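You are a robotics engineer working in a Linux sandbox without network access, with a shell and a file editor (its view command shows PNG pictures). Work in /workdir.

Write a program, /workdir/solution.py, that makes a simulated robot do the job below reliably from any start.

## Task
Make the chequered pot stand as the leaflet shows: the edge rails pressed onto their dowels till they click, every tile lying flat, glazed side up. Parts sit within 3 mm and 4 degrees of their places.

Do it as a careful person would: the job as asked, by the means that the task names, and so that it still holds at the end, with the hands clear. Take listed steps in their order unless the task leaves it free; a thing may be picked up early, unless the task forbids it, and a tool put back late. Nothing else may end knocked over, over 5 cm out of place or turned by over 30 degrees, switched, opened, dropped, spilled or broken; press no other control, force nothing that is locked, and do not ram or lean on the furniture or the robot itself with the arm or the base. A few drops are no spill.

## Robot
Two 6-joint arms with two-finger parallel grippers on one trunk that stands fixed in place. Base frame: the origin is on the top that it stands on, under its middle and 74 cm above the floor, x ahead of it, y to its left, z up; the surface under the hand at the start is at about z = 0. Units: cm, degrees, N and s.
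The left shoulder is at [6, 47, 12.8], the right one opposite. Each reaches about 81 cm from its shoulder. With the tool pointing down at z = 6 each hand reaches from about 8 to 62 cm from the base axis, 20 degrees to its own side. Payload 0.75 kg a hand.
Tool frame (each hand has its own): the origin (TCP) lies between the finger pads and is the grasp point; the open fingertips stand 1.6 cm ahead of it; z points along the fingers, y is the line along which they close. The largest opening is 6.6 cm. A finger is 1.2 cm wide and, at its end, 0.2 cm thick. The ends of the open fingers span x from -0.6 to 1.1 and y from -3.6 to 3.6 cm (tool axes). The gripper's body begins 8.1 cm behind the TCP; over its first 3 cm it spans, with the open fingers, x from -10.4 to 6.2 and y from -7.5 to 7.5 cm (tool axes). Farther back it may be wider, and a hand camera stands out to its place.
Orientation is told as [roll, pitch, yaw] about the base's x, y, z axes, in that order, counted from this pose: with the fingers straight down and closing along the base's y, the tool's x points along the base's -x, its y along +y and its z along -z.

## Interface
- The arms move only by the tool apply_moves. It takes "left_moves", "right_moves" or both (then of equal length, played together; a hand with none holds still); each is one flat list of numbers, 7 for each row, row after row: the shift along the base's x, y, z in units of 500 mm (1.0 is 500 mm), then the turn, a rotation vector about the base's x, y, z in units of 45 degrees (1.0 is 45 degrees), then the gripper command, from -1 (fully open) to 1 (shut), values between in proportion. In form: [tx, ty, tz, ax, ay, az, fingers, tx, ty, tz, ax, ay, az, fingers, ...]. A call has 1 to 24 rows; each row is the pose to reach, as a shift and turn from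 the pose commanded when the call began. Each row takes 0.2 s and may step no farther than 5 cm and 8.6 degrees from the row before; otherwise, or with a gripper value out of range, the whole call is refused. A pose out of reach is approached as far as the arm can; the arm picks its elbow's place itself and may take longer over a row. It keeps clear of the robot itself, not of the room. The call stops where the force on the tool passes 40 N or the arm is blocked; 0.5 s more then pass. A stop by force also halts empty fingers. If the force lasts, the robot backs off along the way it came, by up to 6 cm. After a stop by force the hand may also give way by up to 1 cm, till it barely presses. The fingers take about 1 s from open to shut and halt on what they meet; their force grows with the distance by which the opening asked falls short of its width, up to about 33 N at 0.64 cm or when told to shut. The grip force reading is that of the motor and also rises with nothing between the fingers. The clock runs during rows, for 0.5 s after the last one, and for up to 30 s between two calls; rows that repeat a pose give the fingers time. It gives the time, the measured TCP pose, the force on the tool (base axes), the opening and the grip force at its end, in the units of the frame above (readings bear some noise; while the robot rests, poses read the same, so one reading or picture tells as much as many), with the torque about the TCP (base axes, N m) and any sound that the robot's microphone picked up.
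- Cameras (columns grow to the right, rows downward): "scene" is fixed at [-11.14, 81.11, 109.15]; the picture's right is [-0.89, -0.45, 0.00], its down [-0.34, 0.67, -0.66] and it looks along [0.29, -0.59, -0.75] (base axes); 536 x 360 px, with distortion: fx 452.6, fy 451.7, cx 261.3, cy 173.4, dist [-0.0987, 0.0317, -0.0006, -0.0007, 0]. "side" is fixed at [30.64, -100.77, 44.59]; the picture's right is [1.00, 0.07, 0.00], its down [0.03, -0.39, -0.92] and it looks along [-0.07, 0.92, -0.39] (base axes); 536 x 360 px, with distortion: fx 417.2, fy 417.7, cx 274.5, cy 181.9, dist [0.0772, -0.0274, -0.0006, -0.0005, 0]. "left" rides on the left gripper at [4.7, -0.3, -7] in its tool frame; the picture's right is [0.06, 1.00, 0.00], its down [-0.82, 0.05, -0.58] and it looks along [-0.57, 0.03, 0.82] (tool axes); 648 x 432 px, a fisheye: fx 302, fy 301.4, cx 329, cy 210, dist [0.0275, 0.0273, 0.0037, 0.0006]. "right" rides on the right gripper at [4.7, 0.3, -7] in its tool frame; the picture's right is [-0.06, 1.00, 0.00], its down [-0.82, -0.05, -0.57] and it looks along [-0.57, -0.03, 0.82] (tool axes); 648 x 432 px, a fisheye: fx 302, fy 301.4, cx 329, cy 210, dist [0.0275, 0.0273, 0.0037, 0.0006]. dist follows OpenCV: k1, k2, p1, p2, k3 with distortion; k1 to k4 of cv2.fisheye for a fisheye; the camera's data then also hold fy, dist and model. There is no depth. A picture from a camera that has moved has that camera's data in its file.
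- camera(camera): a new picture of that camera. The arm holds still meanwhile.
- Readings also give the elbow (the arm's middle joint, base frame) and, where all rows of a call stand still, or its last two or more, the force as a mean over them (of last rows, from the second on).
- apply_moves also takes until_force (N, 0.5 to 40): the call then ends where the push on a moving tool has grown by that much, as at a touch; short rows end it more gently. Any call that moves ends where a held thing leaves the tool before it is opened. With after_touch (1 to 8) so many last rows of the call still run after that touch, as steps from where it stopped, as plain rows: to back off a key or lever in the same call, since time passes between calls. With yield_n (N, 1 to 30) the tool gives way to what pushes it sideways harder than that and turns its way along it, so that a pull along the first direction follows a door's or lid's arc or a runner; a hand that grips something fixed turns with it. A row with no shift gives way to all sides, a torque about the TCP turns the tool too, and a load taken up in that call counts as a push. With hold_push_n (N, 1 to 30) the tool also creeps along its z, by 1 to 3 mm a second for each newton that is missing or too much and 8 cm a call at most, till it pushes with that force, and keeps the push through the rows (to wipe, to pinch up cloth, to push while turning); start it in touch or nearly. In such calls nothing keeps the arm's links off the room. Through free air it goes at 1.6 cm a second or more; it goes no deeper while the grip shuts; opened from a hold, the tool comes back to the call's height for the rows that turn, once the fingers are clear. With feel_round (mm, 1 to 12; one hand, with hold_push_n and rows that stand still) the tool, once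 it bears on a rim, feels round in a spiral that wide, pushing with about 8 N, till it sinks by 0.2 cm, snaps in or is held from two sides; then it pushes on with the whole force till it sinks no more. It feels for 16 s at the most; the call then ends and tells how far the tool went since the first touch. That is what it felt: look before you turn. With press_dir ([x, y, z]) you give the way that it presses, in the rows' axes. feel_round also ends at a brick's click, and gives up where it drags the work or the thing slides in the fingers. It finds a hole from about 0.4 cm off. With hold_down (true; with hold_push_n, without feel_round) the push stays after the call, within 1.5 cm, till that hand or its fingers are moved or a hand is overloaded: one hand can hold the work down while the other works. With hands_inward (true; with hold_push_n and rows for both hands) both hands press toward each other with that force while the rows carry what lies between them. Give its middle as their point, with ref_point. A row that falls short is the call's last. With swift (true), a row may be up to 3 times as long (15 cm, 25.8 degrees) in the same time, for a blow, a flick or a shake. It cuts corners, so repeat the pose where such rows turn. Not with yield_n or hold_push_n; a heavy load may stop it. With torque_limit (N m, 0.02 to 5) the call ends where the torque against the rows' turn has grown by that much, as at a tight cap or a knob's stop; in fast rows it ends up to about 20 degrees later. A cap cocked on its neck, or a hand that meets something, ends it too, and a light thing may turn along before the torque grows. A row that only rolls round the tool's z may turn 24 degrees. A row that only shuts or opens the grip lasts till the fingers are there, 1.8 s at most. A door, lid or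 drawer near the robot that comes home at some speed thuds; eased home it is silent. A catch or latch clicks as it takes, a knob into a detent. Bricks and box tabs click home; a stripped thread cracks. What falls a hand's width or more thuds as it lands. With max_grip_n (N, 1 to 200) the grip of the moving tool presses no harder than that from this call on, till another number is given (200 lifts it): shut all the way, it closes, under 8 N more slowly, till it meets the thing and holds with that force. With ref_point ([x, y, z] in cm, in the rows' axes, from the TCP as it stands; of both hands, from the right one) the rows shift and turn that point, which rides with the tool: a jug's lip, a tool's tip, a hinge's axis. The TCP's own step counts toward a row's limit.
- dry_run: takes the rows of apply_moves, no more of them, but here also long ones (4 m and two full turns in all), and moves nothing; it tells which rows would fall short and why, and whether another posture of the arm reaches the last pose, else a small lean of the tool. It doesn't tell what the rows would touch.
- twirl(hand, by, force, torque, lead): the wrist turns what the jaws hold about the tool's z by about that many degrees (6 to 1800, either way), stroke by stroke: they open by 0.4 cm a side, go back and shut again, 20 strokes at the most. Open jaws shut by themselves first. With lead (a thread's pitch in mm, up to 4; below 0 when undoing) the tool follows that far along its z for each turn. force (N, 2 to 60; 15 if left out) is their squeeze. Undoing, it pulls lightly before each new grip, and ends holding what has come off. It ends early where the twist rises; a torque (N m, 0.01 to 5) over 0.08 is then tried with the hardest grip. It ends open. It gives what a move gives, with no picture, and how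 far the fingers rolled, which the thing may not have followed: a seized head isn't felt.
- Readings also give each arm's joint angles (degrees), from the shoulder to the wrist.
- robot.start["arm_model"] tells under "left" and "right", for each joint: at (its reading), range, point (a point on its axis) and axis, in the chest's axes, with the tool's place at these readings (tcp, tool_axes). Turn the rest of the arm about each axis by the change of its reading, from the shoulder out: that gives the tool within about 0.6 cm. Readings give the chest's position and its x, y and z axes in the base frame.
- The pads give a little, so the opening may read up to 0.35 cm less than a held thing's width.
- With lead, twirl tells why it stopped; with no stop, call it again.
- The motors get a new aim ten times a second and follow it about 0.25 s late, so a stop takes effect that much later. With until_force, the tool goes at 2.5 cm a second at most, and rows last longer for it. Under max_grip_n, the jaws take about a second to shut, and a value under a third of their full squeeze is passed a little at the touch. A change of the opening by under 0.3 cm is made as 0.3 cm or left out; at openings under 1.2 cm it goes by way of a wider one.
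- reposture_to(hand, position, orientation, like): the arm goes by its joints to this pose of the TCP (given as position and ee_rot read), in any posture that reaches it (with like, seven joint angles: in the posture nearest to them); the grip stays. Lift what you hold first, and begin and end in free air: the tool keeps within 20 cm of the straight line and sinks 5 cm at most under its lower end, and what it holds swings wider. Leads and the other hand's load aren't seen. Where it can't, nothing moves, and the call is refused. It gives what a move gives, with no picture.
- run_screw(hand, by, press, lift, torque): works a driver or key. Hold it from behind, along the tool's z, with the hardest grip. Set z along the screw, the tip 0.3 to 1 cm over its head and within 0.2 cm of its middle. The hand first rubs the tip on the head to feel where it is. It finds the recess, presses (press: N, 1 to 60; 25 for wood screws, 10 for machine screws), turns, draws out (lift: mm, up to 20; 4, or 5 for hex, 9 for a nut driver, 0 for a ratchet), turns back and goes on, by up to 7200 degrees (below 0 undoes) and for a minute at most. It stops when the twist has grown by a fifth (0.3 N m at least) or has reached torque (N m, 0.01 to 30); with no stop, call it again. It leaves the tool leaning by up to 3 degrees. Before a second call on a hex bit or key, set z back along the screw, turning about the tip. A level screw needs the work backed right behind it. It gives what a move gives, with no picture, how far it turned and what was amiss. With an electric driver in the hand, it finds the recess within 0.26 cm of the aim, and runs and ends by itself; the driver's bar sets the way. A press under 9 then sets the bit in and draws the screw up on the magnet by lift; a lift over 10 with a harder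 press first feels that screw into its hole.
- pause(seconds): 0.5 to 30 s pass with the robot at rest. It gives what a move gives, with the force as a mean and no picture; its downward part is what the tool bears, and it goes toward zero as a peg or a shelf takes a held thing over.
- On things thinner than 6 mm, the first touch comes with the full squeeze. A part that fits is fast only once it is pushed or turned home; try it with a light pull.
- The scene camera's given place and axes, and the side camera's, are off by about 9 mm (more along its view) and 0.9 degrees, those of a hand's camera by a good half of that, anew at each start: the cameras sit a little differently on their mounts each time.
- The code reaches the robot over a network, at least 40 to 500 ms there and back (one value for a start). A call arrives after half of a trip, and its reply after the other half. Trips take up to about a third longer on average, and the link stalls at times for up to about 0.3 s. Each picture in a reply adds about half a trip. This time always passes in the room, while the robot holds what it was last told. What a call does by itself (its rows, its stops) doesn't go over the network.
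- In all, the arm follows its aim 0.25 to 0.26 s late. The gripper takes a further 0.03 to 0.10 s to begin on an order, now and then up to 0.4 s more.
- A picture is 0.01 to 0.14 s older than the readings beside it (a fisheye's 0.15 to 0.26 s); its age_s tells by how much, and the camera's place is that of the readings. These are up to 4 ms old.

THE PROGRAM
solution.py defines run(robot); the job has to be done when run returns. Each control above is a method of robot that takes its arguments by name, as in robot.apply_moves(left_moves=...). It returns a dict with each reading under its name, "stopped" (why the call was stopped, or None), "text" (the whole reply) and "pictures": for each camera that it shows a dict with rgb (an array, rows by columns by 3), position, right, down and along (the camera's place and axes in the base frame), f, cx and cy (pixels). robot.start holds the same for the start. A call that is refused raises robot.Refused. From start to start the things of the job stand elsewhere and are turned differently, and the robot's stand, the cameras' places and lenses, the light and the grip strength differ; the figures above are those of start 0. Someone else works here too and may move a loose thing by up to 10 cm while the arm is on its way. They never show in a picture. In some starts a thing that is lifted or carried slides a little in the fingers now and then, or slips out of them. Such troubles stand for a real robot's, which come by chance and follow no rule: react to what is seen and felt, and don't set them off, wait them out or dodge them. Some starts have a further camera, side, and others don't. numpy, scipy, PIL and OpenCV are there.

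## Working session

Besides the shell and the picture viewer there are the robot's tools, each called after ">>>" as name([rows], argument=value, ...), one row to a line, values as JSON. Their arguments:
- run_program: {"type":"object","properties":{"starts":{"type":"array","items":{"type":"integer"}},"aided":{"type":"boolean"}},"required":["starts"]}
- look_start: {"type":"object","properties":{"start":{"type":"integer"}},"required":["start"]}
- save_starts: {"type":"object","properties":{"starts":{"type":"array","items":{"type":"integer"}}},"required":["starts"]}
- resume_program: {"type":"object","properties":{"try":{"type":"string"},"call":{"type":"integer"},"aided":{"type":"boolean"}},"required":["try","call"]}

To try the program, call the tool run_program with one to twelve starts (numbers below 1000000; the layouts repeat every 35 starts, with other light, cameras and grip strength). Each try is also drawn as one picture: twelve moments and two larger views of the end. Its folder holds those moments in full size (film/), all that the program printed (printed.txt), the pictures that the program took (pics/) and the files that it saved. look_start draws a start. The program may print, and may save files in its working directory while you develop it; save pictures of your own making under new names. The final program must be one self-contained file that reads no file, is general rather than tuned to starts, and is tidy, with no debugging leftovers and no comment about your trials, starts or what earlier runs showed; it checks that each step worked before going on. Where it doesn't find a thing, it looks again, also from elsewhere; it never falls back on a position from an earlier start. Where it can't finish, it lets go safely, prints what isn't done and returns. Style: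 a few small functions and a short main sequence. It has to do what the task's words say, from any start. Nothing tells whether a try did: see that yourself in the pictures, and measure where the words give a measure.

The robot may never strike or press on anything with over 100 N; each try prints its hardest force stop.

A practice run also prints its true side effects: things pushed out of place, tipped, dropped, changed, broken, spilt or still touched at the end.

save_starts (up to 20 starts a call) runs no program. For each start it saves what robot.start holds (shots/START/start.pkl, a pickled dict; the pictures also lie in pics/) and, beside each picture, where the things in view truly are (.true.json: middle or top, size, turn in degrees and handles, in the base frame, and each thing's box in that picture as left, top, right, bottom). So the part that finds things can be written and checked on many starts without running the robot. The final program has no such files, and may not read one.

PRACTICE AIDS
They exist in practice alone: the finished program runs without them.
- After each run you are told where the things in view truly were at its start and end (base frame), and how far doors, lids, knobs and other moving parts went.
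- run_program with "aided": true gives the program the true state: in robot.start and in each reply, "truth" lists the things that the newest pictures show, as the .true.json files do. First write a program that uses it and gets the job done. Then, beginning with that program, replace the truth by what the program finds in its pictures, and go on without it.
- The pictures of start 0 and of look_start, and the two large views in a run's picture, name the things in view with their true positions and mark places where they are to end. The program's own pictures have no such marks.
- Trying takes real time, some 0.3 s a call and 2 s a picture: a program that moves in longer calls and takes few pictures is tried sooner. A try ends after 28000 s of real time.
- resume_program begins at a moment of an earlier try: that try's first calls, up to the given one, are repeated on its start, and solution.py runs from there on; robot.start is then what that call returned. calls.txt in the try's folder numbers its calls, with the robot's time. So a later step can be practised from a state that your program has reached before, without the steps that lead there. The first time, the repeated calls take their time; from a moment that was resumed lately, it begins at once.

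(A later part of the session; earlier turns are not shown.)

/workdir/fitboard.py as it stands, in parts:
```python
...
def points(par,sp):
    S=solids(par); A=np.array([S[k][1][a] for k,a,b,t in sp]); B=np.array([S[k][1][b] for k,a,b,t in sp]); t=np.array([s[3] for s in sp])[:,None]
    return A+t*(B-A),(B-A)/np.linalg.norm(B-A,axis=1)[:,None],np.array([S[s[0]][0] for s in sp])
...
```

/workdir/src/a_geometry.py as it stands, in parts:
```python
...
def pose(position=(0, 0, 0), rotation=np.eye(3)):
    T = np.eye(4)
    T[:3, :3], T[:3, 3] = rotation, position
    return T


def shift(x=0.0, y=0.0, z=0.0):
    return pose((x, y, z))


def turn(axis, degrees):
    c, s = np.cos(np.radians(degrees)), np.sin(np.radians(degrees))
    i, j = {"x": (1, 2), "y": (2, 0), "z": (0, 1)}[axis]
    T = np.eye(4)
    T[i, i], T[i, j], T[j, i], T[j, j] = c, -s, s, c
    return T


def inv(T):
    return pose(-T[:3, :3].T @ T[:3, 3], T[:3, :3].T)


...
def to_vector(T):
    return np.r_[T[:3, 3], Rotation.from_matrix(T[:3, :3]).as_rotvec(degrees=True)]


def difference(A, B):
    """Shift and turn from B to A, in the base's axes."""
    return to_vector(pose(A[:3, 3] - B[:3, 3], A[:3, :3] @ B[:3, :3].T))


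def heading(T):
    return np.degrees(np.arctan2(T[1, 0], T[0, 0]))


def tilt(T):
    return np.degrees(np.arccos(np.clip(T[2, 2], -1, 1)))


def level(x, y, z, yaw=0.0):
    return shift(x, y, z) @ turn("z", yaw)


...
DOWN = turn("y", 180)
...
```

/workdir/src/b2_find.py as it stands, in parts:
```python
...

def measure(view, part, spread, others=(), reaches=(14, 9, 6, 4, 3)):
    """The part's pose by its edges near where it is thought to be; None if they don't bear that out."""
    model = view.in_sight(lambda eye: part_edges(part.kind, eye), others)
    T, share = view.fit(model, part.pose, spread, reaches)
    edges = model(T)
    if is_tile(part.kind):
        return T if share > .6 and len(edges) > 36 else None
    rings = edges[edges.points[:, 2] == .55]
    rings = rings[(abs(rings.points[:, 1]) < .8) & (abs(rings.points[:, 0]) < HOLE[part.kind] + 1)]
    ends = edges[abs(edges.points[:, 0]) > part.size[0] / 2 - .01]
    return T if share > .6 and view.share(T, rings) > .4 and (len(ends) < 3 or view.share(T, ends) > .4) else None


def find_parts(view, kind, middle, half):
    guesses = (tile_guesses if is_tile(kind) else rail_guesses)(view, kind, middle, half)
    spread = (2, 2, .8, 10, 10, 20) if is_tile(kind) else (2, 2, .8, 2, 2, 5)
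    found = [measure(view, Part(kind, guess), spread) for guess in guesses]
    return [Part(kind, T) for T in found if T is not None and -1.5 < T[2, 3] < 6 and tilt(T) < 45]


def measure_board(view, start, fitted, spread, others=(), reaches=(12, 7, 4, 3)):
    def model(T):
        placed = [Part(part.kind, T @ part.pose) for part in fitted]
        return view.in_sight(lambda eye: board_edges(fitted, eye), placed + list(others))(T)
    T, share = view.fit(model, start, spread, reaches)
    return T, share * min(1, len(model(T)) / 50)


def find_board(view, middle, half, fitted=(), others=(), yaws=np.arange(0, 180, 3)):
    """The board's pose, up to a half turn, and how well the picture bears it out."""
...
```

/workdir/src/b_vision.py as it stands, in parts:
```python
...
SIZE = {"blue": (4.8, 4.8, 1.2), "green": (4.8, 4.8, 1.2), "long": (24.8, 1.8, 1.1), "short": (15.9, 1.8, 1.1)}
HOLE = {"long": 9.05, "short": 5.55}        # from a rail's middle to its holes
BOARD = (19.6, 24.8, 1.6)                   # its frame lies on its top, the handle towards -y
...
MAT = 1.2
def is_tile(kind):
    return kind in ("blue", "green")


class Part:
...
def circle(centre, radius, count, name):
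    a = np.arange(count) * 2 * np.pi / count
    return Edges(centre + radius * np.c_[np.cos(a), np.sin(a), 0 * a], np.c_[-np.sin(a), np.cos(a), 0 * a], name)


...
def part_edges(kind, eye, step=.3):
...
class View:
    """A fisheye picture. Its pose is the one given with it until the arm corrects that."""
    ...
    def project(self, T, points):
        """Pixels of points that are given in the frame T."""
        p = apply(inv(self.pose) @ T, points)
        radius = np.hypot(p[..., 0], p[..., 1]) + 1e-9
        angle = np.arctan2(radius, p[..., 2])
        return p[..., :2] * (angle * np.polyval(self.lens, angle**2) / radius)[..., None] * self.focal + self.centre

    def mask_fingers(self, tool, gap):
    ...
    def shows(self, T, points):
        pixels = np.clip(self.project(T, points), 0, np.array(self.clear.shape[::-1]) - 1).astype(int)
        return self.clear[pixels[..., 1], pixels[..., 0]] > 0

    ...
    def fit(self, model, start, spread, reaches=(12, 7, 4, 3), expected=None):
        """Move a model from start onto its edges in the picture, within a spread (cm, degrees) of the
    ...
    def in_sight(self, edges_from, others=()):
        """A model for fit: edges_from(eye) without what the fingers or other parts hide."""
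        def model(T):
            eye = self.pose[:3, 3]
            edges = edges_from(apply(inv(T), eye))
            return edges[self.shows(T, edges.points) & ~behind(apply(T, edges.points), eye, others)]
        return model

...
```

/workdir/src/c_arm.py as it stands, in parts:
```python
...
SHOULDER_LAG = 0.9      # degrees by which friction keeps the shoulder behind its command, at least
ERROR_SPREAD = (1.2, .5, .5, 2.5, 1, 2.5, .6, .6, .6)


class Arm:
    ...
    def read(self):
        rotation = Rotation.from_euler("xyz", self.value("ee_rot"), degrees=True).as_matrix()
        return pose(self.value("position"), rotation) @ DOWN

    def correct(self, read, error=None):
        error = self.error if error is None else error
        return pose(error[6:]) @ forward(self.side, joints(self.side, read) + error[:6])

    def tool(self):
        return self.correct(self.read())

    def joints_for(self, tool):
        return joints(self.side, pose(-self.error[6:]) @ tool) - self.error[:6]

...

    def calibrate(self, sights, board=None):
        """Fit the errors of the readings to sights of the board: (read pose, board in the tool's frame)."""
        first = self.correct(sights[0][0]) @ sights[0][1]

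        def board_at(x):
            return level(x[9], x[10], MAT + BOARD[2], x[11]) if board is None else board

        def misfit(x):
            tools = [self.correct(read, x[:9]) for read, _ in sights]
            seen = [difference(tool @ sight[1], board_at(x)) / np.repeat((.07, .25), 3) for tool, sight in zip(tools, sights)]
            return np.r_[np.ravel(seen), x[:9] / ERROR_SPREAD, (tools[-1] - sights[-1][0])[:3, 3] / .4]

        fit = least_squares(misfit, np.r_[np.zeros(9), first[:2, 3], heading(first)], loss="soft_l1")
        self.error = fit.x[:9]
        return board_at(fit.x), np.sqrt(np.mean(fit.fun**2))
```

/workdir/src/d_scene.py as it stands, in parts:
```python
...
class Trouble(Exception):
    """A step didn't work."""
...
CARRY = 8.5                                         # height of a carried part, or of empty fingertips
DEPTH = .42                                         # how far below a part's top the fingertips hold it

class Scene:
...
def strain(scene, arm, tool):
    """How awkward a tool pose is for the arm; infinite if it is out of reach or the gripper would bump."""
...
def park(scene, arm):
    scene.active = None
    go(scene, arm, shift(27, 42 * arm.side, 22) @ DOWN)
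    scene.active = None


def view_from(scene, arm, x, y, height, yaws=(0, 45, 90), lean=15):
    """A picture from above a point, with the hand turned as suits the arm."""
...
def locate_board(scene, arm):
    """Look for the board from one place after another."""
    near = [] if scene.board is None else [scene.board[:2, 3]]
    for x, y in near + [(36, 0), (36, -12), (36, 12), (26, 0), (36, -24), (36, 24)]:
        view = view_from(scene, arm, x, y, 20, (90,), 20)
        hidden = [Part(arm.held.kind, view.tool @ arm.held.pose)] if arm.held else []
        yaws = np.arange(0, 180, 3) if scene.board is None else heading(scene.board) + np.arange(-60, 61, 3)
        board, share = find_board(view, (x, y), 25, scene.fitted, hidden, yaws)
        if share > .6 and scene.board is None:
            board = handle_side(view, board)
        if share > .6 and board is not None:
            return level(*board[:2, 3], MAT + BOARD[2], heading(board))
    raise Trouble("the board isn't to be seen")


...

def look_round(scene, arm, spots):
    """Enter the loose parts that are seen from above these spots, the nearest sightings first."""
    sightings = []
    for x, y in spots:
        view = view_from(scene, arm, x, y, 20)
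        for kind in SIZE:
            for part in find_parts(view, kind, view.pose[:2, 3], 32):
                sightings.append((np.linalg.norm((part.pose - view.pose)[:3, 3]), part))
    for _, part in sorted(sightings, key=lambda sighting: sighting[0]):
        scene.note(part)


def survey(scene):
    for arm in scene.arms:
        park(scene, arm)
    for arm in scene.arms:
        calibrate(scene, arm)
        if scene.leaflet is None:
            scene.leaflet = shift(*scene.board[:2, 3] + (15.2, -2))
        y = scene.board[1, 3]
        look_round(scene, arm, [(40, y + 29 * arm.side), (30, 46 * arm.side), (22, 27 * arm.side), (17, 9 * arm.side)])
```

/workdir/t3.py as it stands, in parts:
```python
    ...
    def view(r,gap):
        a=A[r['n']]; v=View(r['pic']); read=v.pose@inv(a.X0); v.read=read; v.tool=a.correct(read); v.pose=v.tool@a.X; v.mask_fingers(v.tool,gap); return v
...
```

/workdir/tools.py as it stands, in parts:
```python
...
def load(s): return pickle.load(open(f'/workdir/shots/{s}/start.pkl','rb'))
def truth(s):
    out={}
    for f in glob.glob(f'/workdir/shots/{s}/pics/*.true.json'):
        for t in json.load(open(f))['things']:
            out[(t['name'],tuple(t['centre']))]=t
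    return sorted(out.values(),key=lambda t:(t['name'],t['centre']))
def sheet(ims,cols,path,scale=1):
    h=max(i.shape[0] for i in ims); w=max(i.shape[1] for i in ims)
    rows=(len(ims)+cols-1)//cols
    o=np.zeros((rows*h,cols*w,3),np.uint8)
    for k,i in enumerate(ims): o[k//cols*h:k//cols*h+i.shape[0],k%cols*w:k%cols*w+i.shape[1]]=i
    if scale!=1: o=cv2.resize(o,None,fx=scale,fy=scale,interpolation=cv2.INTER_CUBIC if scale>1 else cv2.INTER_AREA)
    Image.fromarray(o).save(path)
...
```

View /workdir/start0/pics/000_scene.png

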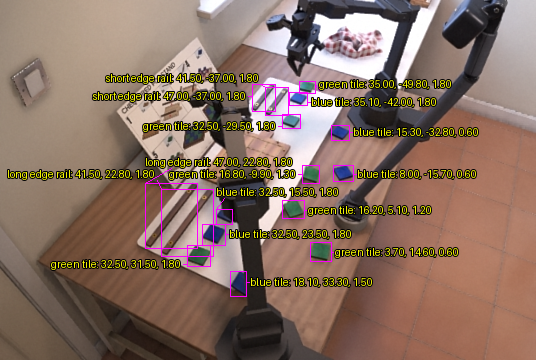

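```bash
cd /workdir; cat > off.py <<'E'
import pickle,sys
for f in ('a_geometry','b_vision','b2_find','c_arm','d_scene','e_pick'): exec(open(f'/workdir/src/{f}.py').read())
from tools import sheet,load,truth,zoom,gam
np.set_printoptions(linewidth=200,suppress=True,precision=2)
class Fake:
    def __init__(s,start): s.start=start
def draw(v,T,edges,k=1.0,im=None,col=(255,0,0)):
    if im is None: im=cv2.resize((255*(v.image/255.)**.7).astype(np.uint8),None,fx=k,fy=k,interpolation=cv2.INTER_CUBIC)
    for p in v.project(T,edges.points): cv2.circle(im,tuple(int(a*8) for a in np.clip((p+.5)*k-.5,-1e4,1e4)),8,col,-1,cv2.LINE_AA,3)
    return im
def logview(e):
    v=View(e['pic']); v.pose=e['pose']; v.tool=e['tool']; v.read=e['read']; v.mask_fingers(v.tool,e['gap']); return v
E
cat > /tmp/a.py <<'E'
exec(open('/workdir/off.py').read())
sc=Scene(Fake(load(0)))
for yb in (-5,0,5,10):
  sc.leaflet=shift(52.2,yb-2)
  for arm in sc.arms:
    out=[]
    for dx,dy,h,yaw,lean in ((0, 5, 18, 90, 20), (-3, 5, 12, 135, 15),(-3, 5, 12, 115, 15),(-3, 5, 12, 45, 15), (-5, 6, 15, 0, 10), (1, 4, 10, 90, 22),(-3,5,12,-45,15),(-3,0,12,-90,15)):
        T=level(37+dx,yb+dy*arm.side,h,yaw*arm.side)@DOWN@turn('y',lean)
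        out.append(f"{strain(sc,arm,T):.1f}/{arm.joints_for(T)[5]:.0f}")
    print(yb,arm.name,out)
E
python3 /tmp/a.py; grep -n -A12 '"board\|stand' shots/2/pics/000_scene.true.json | head -c 600; python3 -c "
from tools import *
for t in truth(2): 
    if 'tile' not in t['name']: print(t)"
```

```text
-5 right ['0.1/131', 'inf/-170', '1.5/165', '0.1/88', '0.1/50', '0.1/125', '0.0/7', '1.5/-32']
-5 left ['0.3/141', '1.2/-163', 'inf/173', '0.5/98', '3.2/59', '0.1/137', 'inf/15', 'inf/-29']
0 right ['0.1/136', '1.9/-166', 'inf/169', '0.1/93', '0.1/54', '0.1/131', '2.7/11', 'inf/-32']
0 left ['0.1/136', '1.9/-166', 'inf/169', '0.1/93', '0.1/54', '0.1/131', '2.7/11', 'inf/-32']
5 right ['0.3/141', '1.2/-163', 'inf/173', '0.5/98', '3.2/59', '0.1/137', 'inf/15', 'inf/-29']
5 left ['0.1/131', 'inf/-170', '1.5/165', '0.1/88', '0.1/50', '0.1/125', '0.0/7', '1.5/-32']
10 right ['inf/147', '1.5/-161', 'inf/176', 'inf/106', 'inf/64', '1.5/142', 'inf/17', 'inf/-27']
10 left ['0.1/125', 'inf/-175', '0.5/159', '0.1/82', '0.0/46', '0.1/118', '0.0/3', '0.0/-33']
{'name': 'long edge rail', 'centre': [41.5, 27.8, 1.8], 'size': [24.8, 1.8, 1.1], 'yaw': -90.0, 'tilt': 0, 'foot_top_z': [1.2, 2.3], 'box': [447, 173, 592, 198]}
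{'name': 'long edge rail', 'centre': [47.0, 27.8, 1.8], 'size': [24.8, 1.8, 1.1], 'yaw': -90.0, 'tilt': 0, 'foot_top_z': [1.2, 2.3], 'box': [515, 210, 574, 227]}
{'name': 'short edge rail', 'centre': [41.5, -32.0, 1.8], 'size': [1.8, 15.9, 1.1], 'yaw': 0.0, 'tilt': 0, 'foot_top_z': [1.2, 2.3], 'box': [33, 159, 130, 186]}
{'name': 'short edge rail', 'centre': [47.0, -32.0, 1.8], 'size': [1.8, 15.9, 1.1], 'yaw': 0.0, 'tilt': 0, 'foot_top_z': [1.2, 2.3], 'box': [51, 196, 115, 212]}
```

```bash
cd /workdir; sed -i 's/(-3, 5, 12, 135, 15)/(-3, 5, 12, 45, 15)/' src/d_scene.py; cat src/a_geometry.py src/b_vision.py src/b2_find.py src/c_arm.py src/d_scene.py src/e_pick.py exp/dbg.py exp/e5.py > solution.py
```

```text
(no output)
```

>>> run_program(starts=[2], aided=true)

```text
start 2: the program crashed; ended at 93 s after 51 calls; force stops 0; side effects: stand rail front is still touched; picture: runs/010_start2/film.png
truly, at the start (base frame, cm): blue tile middle [17.7, 12.3, 1.4], turned 106.0 degrees; green tile middle [33.2, 41.6, 1.6], turned -91.0 degrees; blue tile middle [17.3, -22.4, 1.4], turned 27.0 degrees; green tile middle [24.9, -35.2, 1.8], turned 167.0 degrees; blue tile middle [33.4, 29.3, 1.8], turned 75.0 degrees; green tile middle [33.6, -42.8, 1.8], turned 145.0 degrees; blue tile middle [32.5, -32.5, 1.8], turned -87.0 degrees; green tile middle [22.3, -13.6, 1.8], turned -140.0 degrees; blue tile middle [32.5, 20.5, 1.8], turned -91.0 degrees; green tile middle [32.5, -24.5, 1.8], turned -92.0 degrees; blue tile middle [12.0, -34.0, 0.6], turned -3.0 degrees; green tile middle [9.4, 23.6, 0.6], turned -1.0 degrees; long edge rail middle [41.5, 27.8, 1.8], turned -90.0 degrees; long edge rail middle [47.0, 27.8, 1.8], turned -90.0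 degrees; short edge rail middle [41.5, -32.0, 1.8], turned 0.0 degrees; short edge rail middle [47.0, -32.0, 1.8], turned 0.0 degrees
truly, at the end (base frame, cm): blue tile middle [17.7, 12.3, 1.4], turned 106.0 degrees; green tile middle [33.2, 41.6, 1.6], turned -91.0 degrees; blue tile middle [17.3, -22.4, 1.4], turned 27.0 degrees; green tile middle [24.9, -35.2, 1.8], turned 167.0 degrees; blue tile middle [33.4, 29.3, 1.8], turned 75.0 degrees; green tile middle [33.6, -42.8, 1.8], turned 145.0 degrees; blue tile middle [32.5, -32.5, 1.8], turned -87.0 degrees; green tile middle [22.3, -13.6, 1.8], turned -140.0 degrees; blue tile middle [32.5, 20.5, 1.8], turned -91.0 degrees; green tile middle [32.5, -24.5, 1.8], turned -92.0 degrees; blue tile middle [12.0, -34.0, 0.6], turned -3.0 degrees; green tile middle [9.4, 23.6, 0.6], turned -1.0 degrees; long edge rail middle [41.1, 28.0, 4.4], turned -90.0 degrees; long edge rail middle [47.0, 27.8, 1.8], turned -90.0 degrees; short edge rail middle [41.5, -32.0, 1.8], turned 0.0 degrees; short edge rail middle [47.0, -32.0, 1.8], turned 0.0 degrees
Traceback (most recent call last):
  File "solution.py", line 961, in run
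    try: main(robot)
         ~~~~^^^^^^^
  File "solution.py", line 945, in main
    pick_up(scene,arm,part,hold); say('  held',to_vector(hold@arm.held.pose),arm.opening())
    ~~~~~~~^^^^^^^^^^^^^^^^^^^^^
  File "solution.py", line 898, in pick_up
    raise Trouble("not seen in hand")
<run_path>.Trouble: not seen in hand
```

```bash
cd /workdir; cat runs/010_start2/out.txt; cat > /tmp/a.py <<'E'
exec(open('/workdir/off.py').read())
L=pickle.load(open('runs/010_start2/log.pkl','rb'))
P=[e for e in L if e['tag']=='pic']
print([(e['k'],e['where'],e['time']) for e in P])
ims=[]
for e in P[-3:]:
    v=logview(e)
    if e['held']: T=v.tool@e['held'][1]; kind=e['held'][0]
    else:
        kind,T=min([p for p in e['scene']['loose']],key=lambda p:np.linalg.norm((p[1]-v.tool)[:2,3]))
    m=v.in_sight(lambda eye:part_edges(kind,eye))
    im=draw(v,T,m(T))
    T2,s=v.fit(m,T,(.5, .15, .4, 4, 4, 4),(14,9,6,4,3)); print(s,to_vector(inv(T)@T2))
    ims.append(draw(v,T2,m(T2),im=im,col=(0,255,0)))
sheet(ims,2,'v/a.png')
E
python3 /tmp/a.py
```

```text
board [36.44  0.59  2.8   0.    0.    1.96] [array([-0.61,  0.08,  0.08,  2.29,  2.1 ,  2.05,  0.45,  0.31,  0.24]), array([ 0.56, -0.31, -0.13, -5.95, -1.6 ,  0.43, -2.33, -0.7 , -0.49])]
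short short edge rail [41.5, -32.0, 1.8] [-0.13  0.66 -0.08] 0 0
green green tile [32.5, -24.5, 1.8] [-0.45  0.35 -0.1 ] 1 0
blue blue tile [32.5, -32.5, 1.8] [-0.2   0.27 -0.16] 1 0
short short edge rail [47.0, -32.0, 1.8] [-0.05  0.84 -0.12] 1 0
green green tile [33.6, -42.8, 1.8] [-0.34  0.69  0.08] 0 0
long short edge rail [47.0, -32.0, 1.8] [-0.04  4.07 -0.46] 0 0
green green tile [22.3, -13.6, 1.8] [-0.15  0.64 -0.11] 1 0
blue blue tile [17.3, -22.4, 1.4] [-0.54  0.44 -0.32] 8 15
green green tile [24.9, -35.2, 1.8] [ 0.01  0.55 -0.18] 1 0
blue blue tile [12.0, -34.0, 0.6] [-0.03  0.31  0.53] 7 0
blue blue tile [17.7, 12.3, 1.4] [-1.05  0.58 -0.01] 6 17
green green tile [9.4, 23.6, 0.6] [-1.32 -1.19  1.07] 1 0
long long edge rail [41.5, 27.8, 1.8] [-1.32  0.65 -0.26] 0 0
blue blue tile [33.4, 29.3, 1.8] [-1.42  0.43 -0.34] 3 0
blue blue tile [32.5, 20.5, 1.8] [-1.11  0.4  -0.28] 5 0
green green tile [33.2, 41.6, 1.6] [-1.66  0.51 -0.29] 9 26
long long edge rail [47.0, 27.8, 1.8] [-1.1   1.12 -0.42] 1 0
job left long [40.18 28.45  1.54] [-8.9   0.    0.55] [ 0.86  0.    1.47  0.   20.    0.  ]
[(1, 'view_from', 10.6), (2, 'view_from', 12.4), (3, 'view_from', 15.9), (4, 'view_from', 19.3), (5, 'view_from', 24.4), (6, 'view_from', 29.5), (7, 'view_from', 32.9), (8, 'view_from', 36.2), (9, 'view_from', 39.6), (10, 'view_from', 48.7), (11, 'view_from', 52.1), (12, 'view_from', 55.6), (13, 'view_from', 60.6), (14, 'view_from', 66.8), (15, 'view_from', 70.2), (16, 'view_from', 73.6), (17, 'view_from', 77.0), (18, 'pick_up', 82.4), (19, 'pick_up', 85.2), (20, 'pick_up', 93.0)]
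0.9811320900917053 [ 0.01  0.01  0.19  0.01  0.23 -0.09]
0.9662162065505981 [-0.15 -0.03 -0.07  0.13  0.09 -0.07]
0.9209915995597839 [ 0.04 -0.03 -0.04  0.19 -0.2  -0.17]
```

View /workdir/v/a.png

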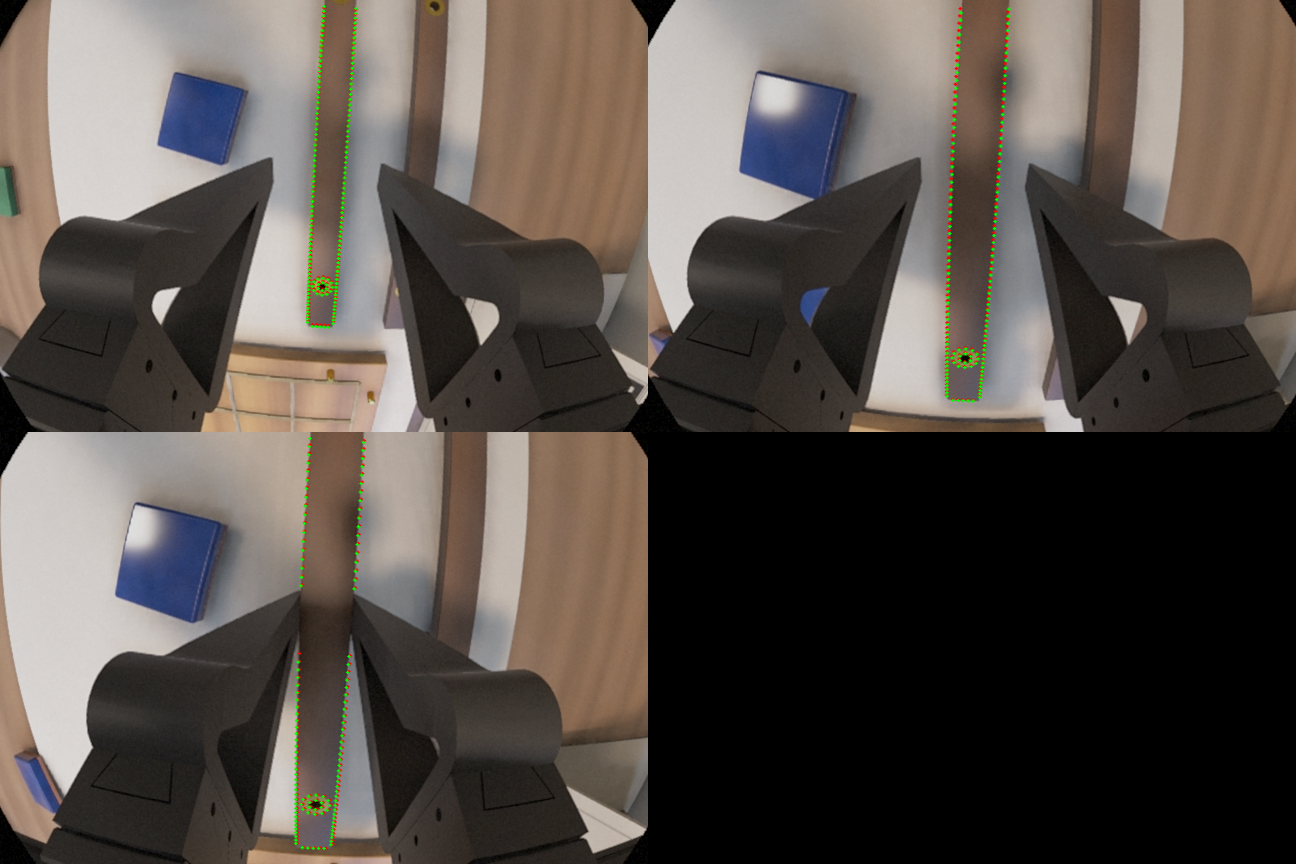

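```bash
cd /workdir; python3 - <<'E'
import re
s=open('src/b2_find.py').read()
a=s.index('def measure(view'); b=s.index('def measure_board')
s=s[:a]+'''def measure(view, part, spread, others=(), reaches=(14, 9, 6, 4, 3)):
    """The part's pose by its edges near where it is thought to be; None if they don't bear that out."""
    model = view.in_sight(lambda eye: part_edges(part.kind, eye), others)
    T, share = view.fit(model, part.pose, spread, reaches)
    edges = model(T)
    if is_tile(part.kind):
        return T if share > .6 and len(edges) > 36 else None
    rings = edges[edges.names == "brass"]
    stretches = [edges[abs(edges.points[:, 0] - x) < 3] for x in np.linspace(-1, 1, 5) * (part.size[0] / 2 - 3)]
    whole = all(view.share(T, stretch) > .35 for stretch in stretches if len(stretch) > 12)
    return T if share > .6 and whole and view.share(T, rings) > .3 else None


def find_parts(view, kind, middle, half):
    guesses = (tile_guesses if is_tile(kind) else rail_guesses)(view, kind, middle, half)
    spread = (2, 2, .8, 10, 10, 20) if is_tile(kind) else (2, 2, .8, 2, 2, 5)
    found = [measure(view, Part(kind, guess), spread) for guess in guesses]
    return [Part(kind, T) for T in found if T is not None and -1.5 < T[2, 3] < 6 and tilt(T) < 45]


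'''+s[b:]
open('src/b2_find.py','w').write(s)
E
cat > /tmp/a.py <<'E'
exec(open('/workdir/off.py').read())
L=pickle.load(open('runs/010_start2/log.pkl','rb'))
P=[e for e in L if e['tag']=='pic']
tr=truth(2)
for e in P:
    v=logview(e); o=[]
    for kind in ('long','short'):
        for p in find_parts(v,kind,v.pose[:2,3],32):
            t=min(tr,key=lambda t:np.linalg.norm(p.pose[:3,3]-t['centre']))
            o.append(f"{kind}:{t['name'][:5]}{p.pose[:3,3]-t['centre']}")
    print(e['k'],*o)
ims=[logview(e).image.astype(np.uint8) for e in P[:17]]
sheet(ims,5,'v/a.png',.45)
E
python3 /tmp/a.py
```

```text
1 short:short[-2.42  0.63 -0.37] short:short[ 3.29  0.8  -0.16]
2 long:short[ 3.19 -0.02 -0.36] short:short[ 3.09  0.34 -0.2 ]
3
4
5
6 long:short[ 0.19 -2.68 -0.45] long:short[-0.01 -2.87 -0.09] short:short[-0.05  0.84 -0.12] short:short[-0.13  0.66 -0.08]
7 short:short[-0.29  1.36 -0.36]
8 short:short[ 0.08  1.37 -0.04] short:short[ 0.05  1.19 -0.08]
9
10 short:long [-2.27 -2.83 -1.41]
11 long:long [-1.19  1.43 -0.36]
12
13
14 long:long [-1.32  0.65 -0.26]
15
16 long:long [-1.1   1.12 -0.42] long:long [-1.15  0.95 -0.42] short:long [-0.8  -2.45 -0.61]
17
18 long:long [-1.33  0.69 -0.05]
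19 long:long [-1.3   0.47 -0.15] short:long [-1.19 -3.03 -0.15]
20 long:long [-1.73  0.62  2.41]
```

View /workdir/v/a.png

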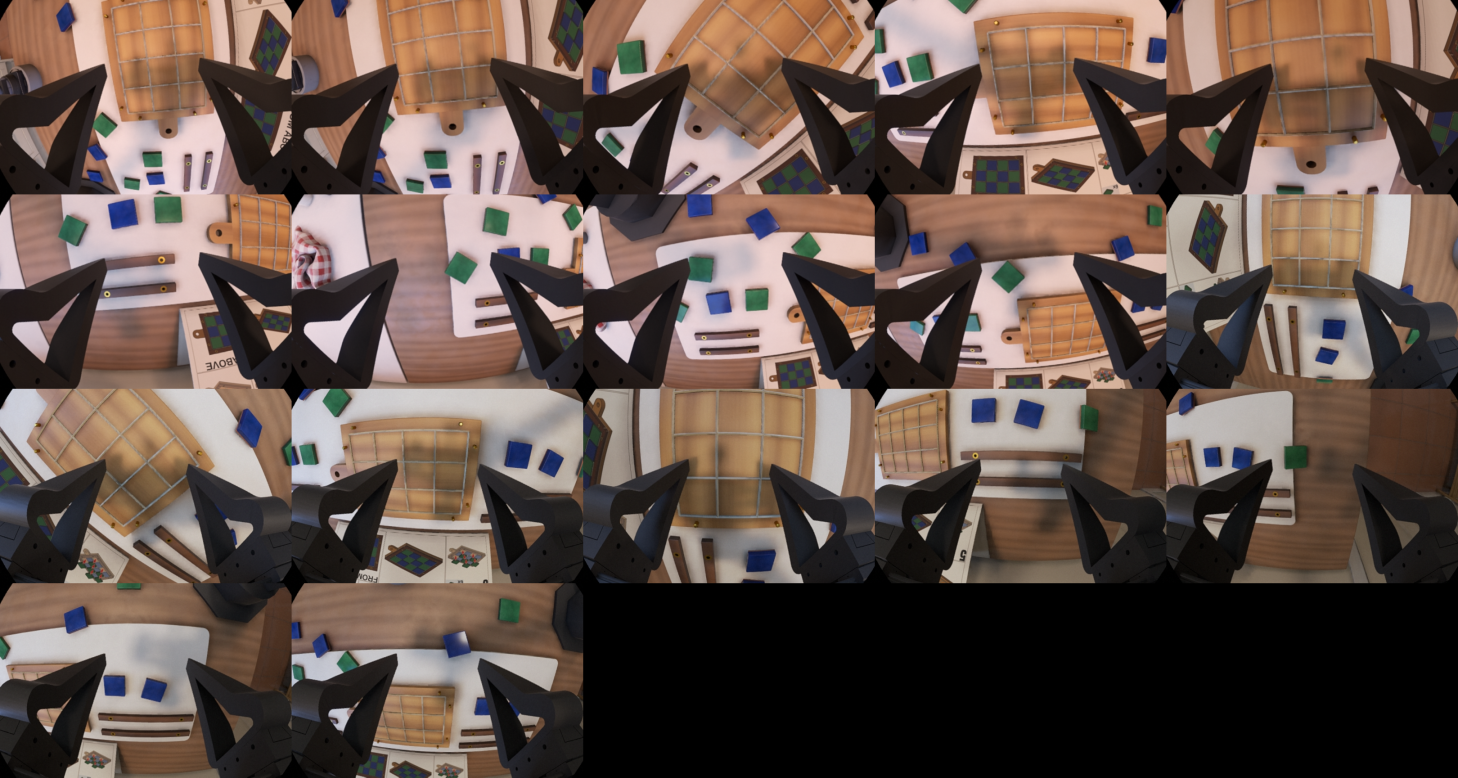

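```bash
cd /workdir; python3 - <<'E'
s=open('src/b2_find.py').read()
s=s.replace('''    rings = edges[edges.names == "brass"]
    stretches = [edges[abs(edges.points[:, 0] - x) < 3] for x in np.linspace(-1, 1, 5) * (part.size[0] / 2 - 3)]
    whole = all(view.share(T, stretch) > .35 for stretch in stretches if len(stretch) > 12)
    return T if share > .6 and whole and view.share(T, rings) > .3 else None
''','''    return T if share > .6 and view.share(T, edges[edges.names == "brass"]) > .3 else None


def unmistakable(view, part):
    """Whether the picture tells the part's kind: of a rail, both brass rings have to show."""
    if is_tile(part.kind):
        return True
    rings = [circle((x, 0, .55), .65, 12, "brass") for x in (-HOLE[part.kind], HOLE[part.kind])]
    return all(view.shows(part.pose, ring.points).mean() > .7 and view.share(part.pose, ring) > .4 for ring in rings)
''')
open('src/b2_find.py','w').write(s)
s=open('src/c_arm.py').read()
s=s[:s.index('\n    def calibrate')]
s=s.replace("ERROR_SPREAD = (1.2, .5, .5, 2.5, 1, 2.5, .6, .6, .6)\n","")
open('src/c_arm.py','w').write(s)
s=open('src/d_scene.py').read()
a=s.index('def calibrate('); b=s.index('def look_round')
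s=s[:a]+'''def fit_errors(scene, sights):
    """Fit the errors of both arms' readings, and the board's place, to sights of the board.
    A sight is (arm, tool pose as read, board in the tool's frame). Returns the misfit."""
    def errors(x):
        return dict(zip(scene.arms, x[3:].reshape(2, 9)))

    def misfit(x):
        board, error = level(x[0], x[1], MAT + BOARD[2], x[2]), errors(x)
        tools = [arm.correct(read, error[arm]) for arm, read, _ in sights]
        seen = [difference(tool @ sight[2], board) / np.repeat((.07, .25), 3) for tool, sight in zip(tools, sights)]
        strayed = [(tool - sight[1])[:3, 3] / .8 for tool, sight in zip(tools, sights)]
        return np.r_[np.ravel(seen), np.ravel(strayed), x[3:] / np.tile(ERROR_SPREAD, 2)]

    fit = least_squares(misfit, np.r_[scene.board[:2, 3], heading(scene.board), np.zeros(18)], loss="soft_l1")
    scene.board = level(*fit.x[:2], MAT + BOARD[2], fit.x[2])
    for arm, error in errors(fit.x).items():
        arm.error = error
    return np.sqrt(np.mean(fit.fun[:6 * len(sights)]**2))


def calibrate(scene):
    """Let both arms look at the board from several sides until their views agree."""
    for _ in range(3):
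        locate_board(scene, scene.arms[0])
        sights = []
        for arm in scene.arms:
            for dx, dy, height, yaw, lean in ((0, 5, 18, 90, 20), (1, 4, 10, 90, 22), (-3, 5, 12, 45, 15), (-5, 6, 15, 0, 10)):
                x, y = scene.board[:2, 3]
                view = view_from(scene, arm, x + dx, y + dy * arm.side, height, (yaw,), lean)
                seen, share = find_board(view, (x, y), 5, yaws=heading(scene.board) + np.arange(-12, 13, 3))
                if share > .7:
                    sights.append((arm, view.read, inv(view.tool) @ seen))
        if all(sum(sight[0] is arm for sight in sights) >= 3 for arm in scene.arms) and fit_errors(scene, sights) < 2:
            return
    raise Trouble("the hand cameras' views of the board don't agree")


'''+s[b:]
s=s.replace('''            return level(*board[:2, 3], MAT + BOARD[2], heading(board))
''','''            scene.board = level(*board[:2, 3], MAT + BOARD[2], heading(board))
            return
''')
s=s.replace('''                sightings.append((np.linalg.norm((part.pose - view.pose)[:3, 3]), part))
''','''                if unmistakable(view, part):
                    sightings.append((np.linalg.norm((part.pose - view.pose)[:3, 3]), part))
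''')
a=s.index('def survey')
s=s[:a]+'''def survey(scene):
    for arm in scene.arms:
        park(scene, arm)
    calibrate(scene)
    scene.leaflet = shift(*scene.board[:2, 3] + (15.2, -2))
    y = scene.board[1, 3]
    for arm in scene.arms[::-1]:
        look_round(scene, arm, [(17, 9 * arm.side), (22, y + 29 * arm.side), (30, 46 * arm.side), (44, y + 29 * arm.side)])
'''
s=s.replace('''DEPTH = .42 ''','''ERROR_SPREAD = (1.2, .5, .5, 2.5, 1, 2.5, .6, .6, .6)   # how far readings err: six joints and a shift
DEPTH = .42 ''')
open('src/d_scene.py','w').write(s)
E
cat > /tmp/a.py <<'E'
exec(open('/workdir/off.py').read())
L=pickle.load(open('runs/010_start2/log.pkl','rb'))
P=[e for e in L if e['tag']=='pic']
tr=truth(2)
sc=Scene(Fake(load(2))); sc.board=level(36.4,.6,2.8,2); A={a.name:a for a in sc.arms}
sights=[]
for e in P[1:5]+P[9:13]:
    v=logview(e); seen,q=find_board(v,(37,0),6,yaws=np.arange(-12,13,3)); sights.append((A[e['n']],v.read,inv(v.tool)@seen)); print(q,to_vector(seen))
import time; t=time.time()
print(fit_errors(sc,sights),to_vector(sc.board),[a.error for a in sc.arms],time.time()-t)
for e in P[5:9]+P[13:17]:
    v=logview(e); o=[]; a=A[e['n']]; m=inv(v.tool)@v.pose; v.tool=a.correct(v.read); v.pose=v.tool@m
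    for kind in SIZE:
        for p in find_parts(v,kind,v.pose[:2,3],32):
            t=min(tr,key=lambda t:np.linalg.norm(p.pose[:3,3]-t['centre']))
            if unmistakable(v,p): o.append(f"{kind[:2]}:{t['name'][:2]}{np.round(p.pose[:3,3]-t['centre'],1)}")
    print(e['k'],*o)
E
python3 /tmp/a.py
```

```text
0.9640911221504211 [37.33  0.62  2.62  0.35 -3.61  4.09]
0.8785790205001831 [36.67  0.46  2.69 -0.45 -0.48  0.31]
0.950308084487915 [36.48  0.59  2.81  0.07 -0.34  1.85]
0.8018099665641785 [36.49  0.46  2.81 -0.19 -0.25  1.98]
0.9705182313919067 [35.97  0.16  3.3  -2.24  5.84  2.3 ]
0.8885568380355835 [36.39  0.7   2.67  0.43  0.06  1.97]
0.9129369258880615 [36.44  0.61  2.79  0.2   0.12  1.85]
0.8512407541275024 [36.37  0.63  2.78 -0.14  0.22  1.8 ]
0.4782963755245946 [37.02  0.54  2.8   0.    0.    0.4 ] [array([-1.32,  0.05, -0.01,  2.28,  2.01,  2.92,  0.32,  0.63,  0.15]), array([ 1.84, -0.37, -0.15, -5.94, -1.47,  0.19, -0.67, -0.05, -0.55])] 0.4123687744140625
6 bl:bl[-0.1  0.4 -0.2] gr:gr[ 0.   0.2 -0.3] gr:gr[-0.1  0.4 -0.2] sh:sh[ 0.1  0.5 -0.1]
7 gr:gr[-0.3  0.5 -0.1] gr:gr[-0.2  0.5  0. ] gr:gr[-0.1  0.6 -0.2]
8 bl:bl[ 0.   0.7 -0.1] bl:bl[-0.1  0.7 -0.2] bl:bl[0.  0.7 0.5] gr:gr[-0.1  0.8 -0. ] gr:gr[ 0.   0.6 -0.2] gr:gr[-0.   1.  -0.4] sh:sh[ 0.2  0.8 -0. ] sh:sh[ 0.2  0.8 -0.1]
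9 bl:bl[0.2 0.7 0.1] bl:bl[-0.1  0.8 -0. ] gr:gr[ 0.1  0.7 -0.1] gr:gr[-0.1 -0.8  1.1]
14 bl:bl[-0.1  0.5 -0.3] bl:bl[-0.2  0.5 -0.3] lo:lo[-0.1  0.5 -0.3]
15 bl:bl[ 0.  -0.1 -0.7] bl:bl[-0.1  0.2 -0.4] gr:gr[-0.2  0.5 -0.3]
16 bl:bl[-0.   0.7 -0.4] bl:bl[-0.   0.7 -0.4] bl:bl[ 0.1  0.1 -0.8] lo:lo[ 0.1  0.8 -0.5] lo:lo[ 0.1  0.7 -0.4]
17 bl:bl[0.2 0.6 0.1] bl:bl[-0.   0.5 -0.1] gr:gr[-0.1  0.4  0.1]
```

```bash
cd /workdir; cat > mk.sh <<'E'
#!/bin/bash
# mk.sh [extra files]: build solution.py
cd /workdir; cat src/*.py "$@" > solution.py; python3 -m py_compile solution.py && wc -l solution.py
E
chmod +x mk.sh; ./mk.sh exp/dbg.py exp/e5.py
```

```text
970 solution.py
```

>>> run_program(starts=[2], aided=true)

```text
start 2: the program crashed; ended at 124 s after 73 calls; force stops 3, the hardest at 42 N; side effects: none; picture: runs/011_start2/film.png
truly, at the start (base frame, cm): blue tile middle [17.7, 12.3, 1.4], turned 106.0 degrees; green tile middle [33.2, 41.6, 1.6], turned -91.0 degrees; blue tile middle [17.3, -22.4, 1.4], turned 27.0 degrees; green tile middle [24.9, -35.2, 1.8], turned 167.0 degrees; blue tile middle [33.4, 29.3, 1.8], turned 75.0 degrees; green tile middle [33.6, -42.8, 1.8], turned 145.0 degrees; blue tile middle [32.5, -32.5, 1.8], turned -87.0 degrees; green tile middle [22.3, -13.6, 1.8], turned -140.0 degrees; blue tile middle [32.5, 20.5, 1.8], turned -91.0 degrees; green tile middle [32.5, -24.5, 1.8], turned -92.0 degrees; blue tile middle [12.0, -34.0, 0.6], turned -3.0 degrees; green tile middle [9.4, 23.6, 0.6], turned -1.0 degrees; long edge rail middle [41.5, 27.8, 1.8], turned -90.0 degrees; long edge rail middle [47.0, 27.8, 1.8], turned -90.0 degrees; short edge rail middle [41.5, -32.0, 1.8], turned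 0.0 degrees; short edge rail middle [47.0, -32.0, 1.8], turned 0.0 degrees
truly, at the end (base frame, cm): blue tile middle [17.7, 12.2, 1.4], turned 105.0 degrees; green tile middle [33.2, 41.6, 1.6], turned -90.0 degrees; blue tile middle [17.3, -22.4, 1.4], turned 27.0 degrees; green tile middle [24.9, -35.2, 1.8], turned 167.0 degrees; blue tile middle [33.4, 29.3, 1.8], turned 75.0 degrees; green tile middle [33.6, -42.8, 1.8], turned 145.0 degrees; blue tile middle [32.5, -32.5, 1.8], turned -87.0 degrees; green tile middle [22.3, -13.6, 1.8], turned -140.0 degrees; blue tile middle [32.5, 20.5, 1.8], turned -91.0 degrees; green tile middle [32.5, -24.5, 1.8], turned -92.0 degrees; blue tile middle [12.0, -34.0, 0.6], turned -3.0 degrees; green tile middle [9.4, 23.6, 0.6], turned -1.0 degrees; long edge rail middle [41.5, 27.8, 1.8], turned -90.0 degrees; long edge rail middle [28.2, -0.4, 3.5], turned -90.0 degrees; short edge rail middle [41.5, -32.0, 1.8], turned 0.0 degrees; short edge rail middle [47.0, -32.0, 1.8], turned 0.0 degrees
Traceback (most recent call last):
  File "solution.py", line 969, in run
    try: main(robot)
         ~~~~^^^^^^^
  File "solution.py", line 951, in main
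    arm,part,hold,place=choose(scene,places); HOLD=hold
                        ~~~~~~^^^^^^^^^^^^^^
  File "solution.py", line 836, in choose
    relayed = pick.min(1)[:, None] + drop.min(1) + 6
              ~~~~~~~~^^^
numpy.exceptions.AxisError: axis 1 is out of bounds for array of dimension 1
```

```bash
cd /workdir; cut -c1-260 runs/011_start2/out.txt
```

```text
board [37.    0.57  2.8   0.    0.    0.37] [array([-1.29,  0.11, -0.02,  2.27,  1.99,  2.97,  0.29,  0.64,  0.22]), array([ 1.73, -0.18, -0.26, -5.9 , -1.36,  0.04, -0.73, -0.07, -0.41])]
long long edge rail [47.0, 27.8, 1.8] [-0.09  0.56 -0.28] 1 0
blue blue tile [17.7, 12.3, 1.4] [-0.04  0.48  0.12] 4 17
green green tile [33.2, 41.6, 1.6] [-0.23  0.56 -0.26] 4 26
blue blue tile [33.4, 29.3, 1.8] [-0.15  0.5  -0.16] 1 0
blue blue tile [32.5, 20.5, 1.8] [-0.11  0.66 -0.27] 2 0
green green tile [9.4, 23.6, 0.6] [-0.09  0.5   0.09] 1 0
blue blue tile [17.3, -22.4, 1.4] [0.2  0.85 0.29] 13 15
green green tile [33.6, -42.8, 1.8] [-0.24  0.56  0.06] 1 0
green green tile [22.3, -13.6, 1.8] [ 0.07  0.77 -0.14] 1 0
green green tile [24.9, -35.2, 1.8] [-0.    0.6  -0.16] 1 0
blue blue tile [12.0, -34.0, 0.6] [-0.05  0.66  0.41] 8 0
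blue blue tile [32.5, -32.5, 1.8] [-0.04  0.67  0.01] 3 0
green green tile [32.5, -24.5, 1.8] [-0.13  0.76  0.03] 3 0
short short edge rail [41.5, -32.0, 1.8] [ 0.14  0.76 -0.01] 1 0
short short edge rail [47.0, -32.0, 1.8] [0.18 0.81 0.04] 1 0
job left long [46.91 28.36  1.52] [-8.9   0.    0.55] [ 0.86  0.    1.47  0.   20.    0.  ]
  held [ 0.05  0.01 -0.08  0.36  0.2  -0.24] 1.7
  pic 21 True board [-0.02  0.04 -0.05  0.08 -0.22 -0.07] 0.92 held [ 0.05  0.01 -0.08  0.36  0.2  -0.25] err [ 0.01 -0.11  4.51  0.16 -0.58  0.15]
  pic 22 True board [-0.01  0.01  0.01  0.19 -0.19 -0.08] 0.76 held [ 0.04  0.01 -0.08  0.36  0.2  -0.25] err [ 0.15  0.08  1.24  0.07 -0.11 -0.08]
  settled True t 99.8 rel [ 0.02  0.02  1.28  0.04 -0.04 -0.  ] F [ 1.9 -2.5 -4.3] op 1.7
   h 0.7 t 102.6 rel [-0.12  0.    1.13 -0.43  0.27 -0.1 ] F [ 1.9 -1.8  4.2] op 1.7
   h 0.2 t 104.1 rel [-0.11 -0.03  0.95 -0.52  0.38 -0.01] F [-0.4  3.4 14.4] op 1.7
   h -0.5 t 105.6 rel [-0.13 -0.03  0.94 -0.52  0.48 -0.02] F [-1.6  4.3 18.3] op 1.7
   h -1.5 t 107.3 rel [-0.14 -0.03  0.93 -0.43  0.57 -0.06] F [-7.4 13.5 18.5] op 1.7
   h -2.5 t 109.0 rel [-0.04  0.04 -0.07  0.11 -0.18  0.03] F [-0.7  4.3 21.8] op 1.7
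   !! 110.8 None ['heard: snap']
   h -3.5 t 110.8 rel [-0.04  0.03 -0.11  0.29 -0.09  0.06] F [-2.2  7.7 29.2] op 1.7
   !! 112.5 stopped in row 5 (left hand): the force on the tool passed its limit at 40 N (the readings are from after the stop); the commanded pose is now the measured one ['stops so far: 1, the hardest at 40 N', 'stopped in row 5 (left hand): the force on the
   h -4.5 t 112.5 rel [-0.05  0.03 -0.1   0.48  0.01  0.08] F [ 2.4 -4.7  4.3] op 1.7
   !! 116.2 stopped in row 15 (left hand): the force on the tool passed its limit at 42 N (the readings are from after the stop); the commanded pose is now the measured one ['heard: pop', 'stops so far: 2, the hardest at 42 N', 'stopped in row 15 (left hand): 
   h -6 t 116.2 rel [-0.13  0.03 -0.06  1.1   0.85 -0.23] F [ 2.6 -4.8  4.2] op 1.7
   !! 120.0 stopped in row 16 (left hand): the force on the tool passed its limit at 40 N (the readings are from after the stop); the commanded pose is now the measured one ['stops so far: 3, the hardest at 42 N', 'stopped in row 16 (left hand): the force on t
   h -7.5 t 120.0 rel [-0.16  0.03 -0.06  1.37  1.23 -0.37] F [ 2.1 -4.7  2.4] op 1.7
  pic 23 False board [ 0.01 -0.1  -0.01  0.05  0.03 -0.02] 0.78 held [ 0.04  0.01 -0.08  0.36  0.2  -0.25] err [ 0.01  0.04 -0.08  1.13  1.09 -0.34]
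   truth [([41.5, 27.8, 1.8], -90.0, 0), ([28.1, -0.1, 3.5], -90.0, 0)]
   !! 121.2 None ['stops so far: 3, the hardest at 42 N']
   !! 122.4 None ['stops so far: 3, the hardest at 42 N']
   !! 123.7 None ['stops so far: 3, the hardest at 42 N']
  after [ 0.05 -0.22  0.04 -0.07  0.24  0.48] 0.7544381618499756 [([41.5, 27.8, 1.8], -90.0, 0), ([28.2, -0.4, 3.5], -90.0, 0)]
```

```bash
cd /workdir; cat > /tmp/a.py <<'E'
exec(open('/workdir/off.py').read())
L=pickle.load(open('runs/011_start2/log.pkl','rb'))
P=[e for e in L if e['tag']=='pic']
ims=[gam(logview(e).image,.7) for e in P[-3:]+P[10:13]]
sheet(ims,2,'v/a.png')
E
python3 /tmp/a.py; tail -22 runs/011_start2/calls.txt | cut -c1-150
```

```text
52 93.4 s camera
53 94.6 s apply_moves
54 95.6 s apply_moves
55 96.7 s apply_moves
56 97.6 s apply_moves
57 98.5 s apply_moves
58 98.7 s camera
59 99.8 s apply_moves
60 102.6 s apply_moves
61 104.1 s apply_moves
62 105.6 s apply_moves
63 107.3 s apply_moves
64 109.0 s apply_moves
65 110.8 s apply_moves
66 112.5 s apply_moves
67 116.2 s apply_moves
68 120.0 s apply_moves
69 120.2 s camera
70 121.2 s apply_moves
71 122.4 s apply_moves
72 123.7 s apply_moves
73 123.9 s camera
```

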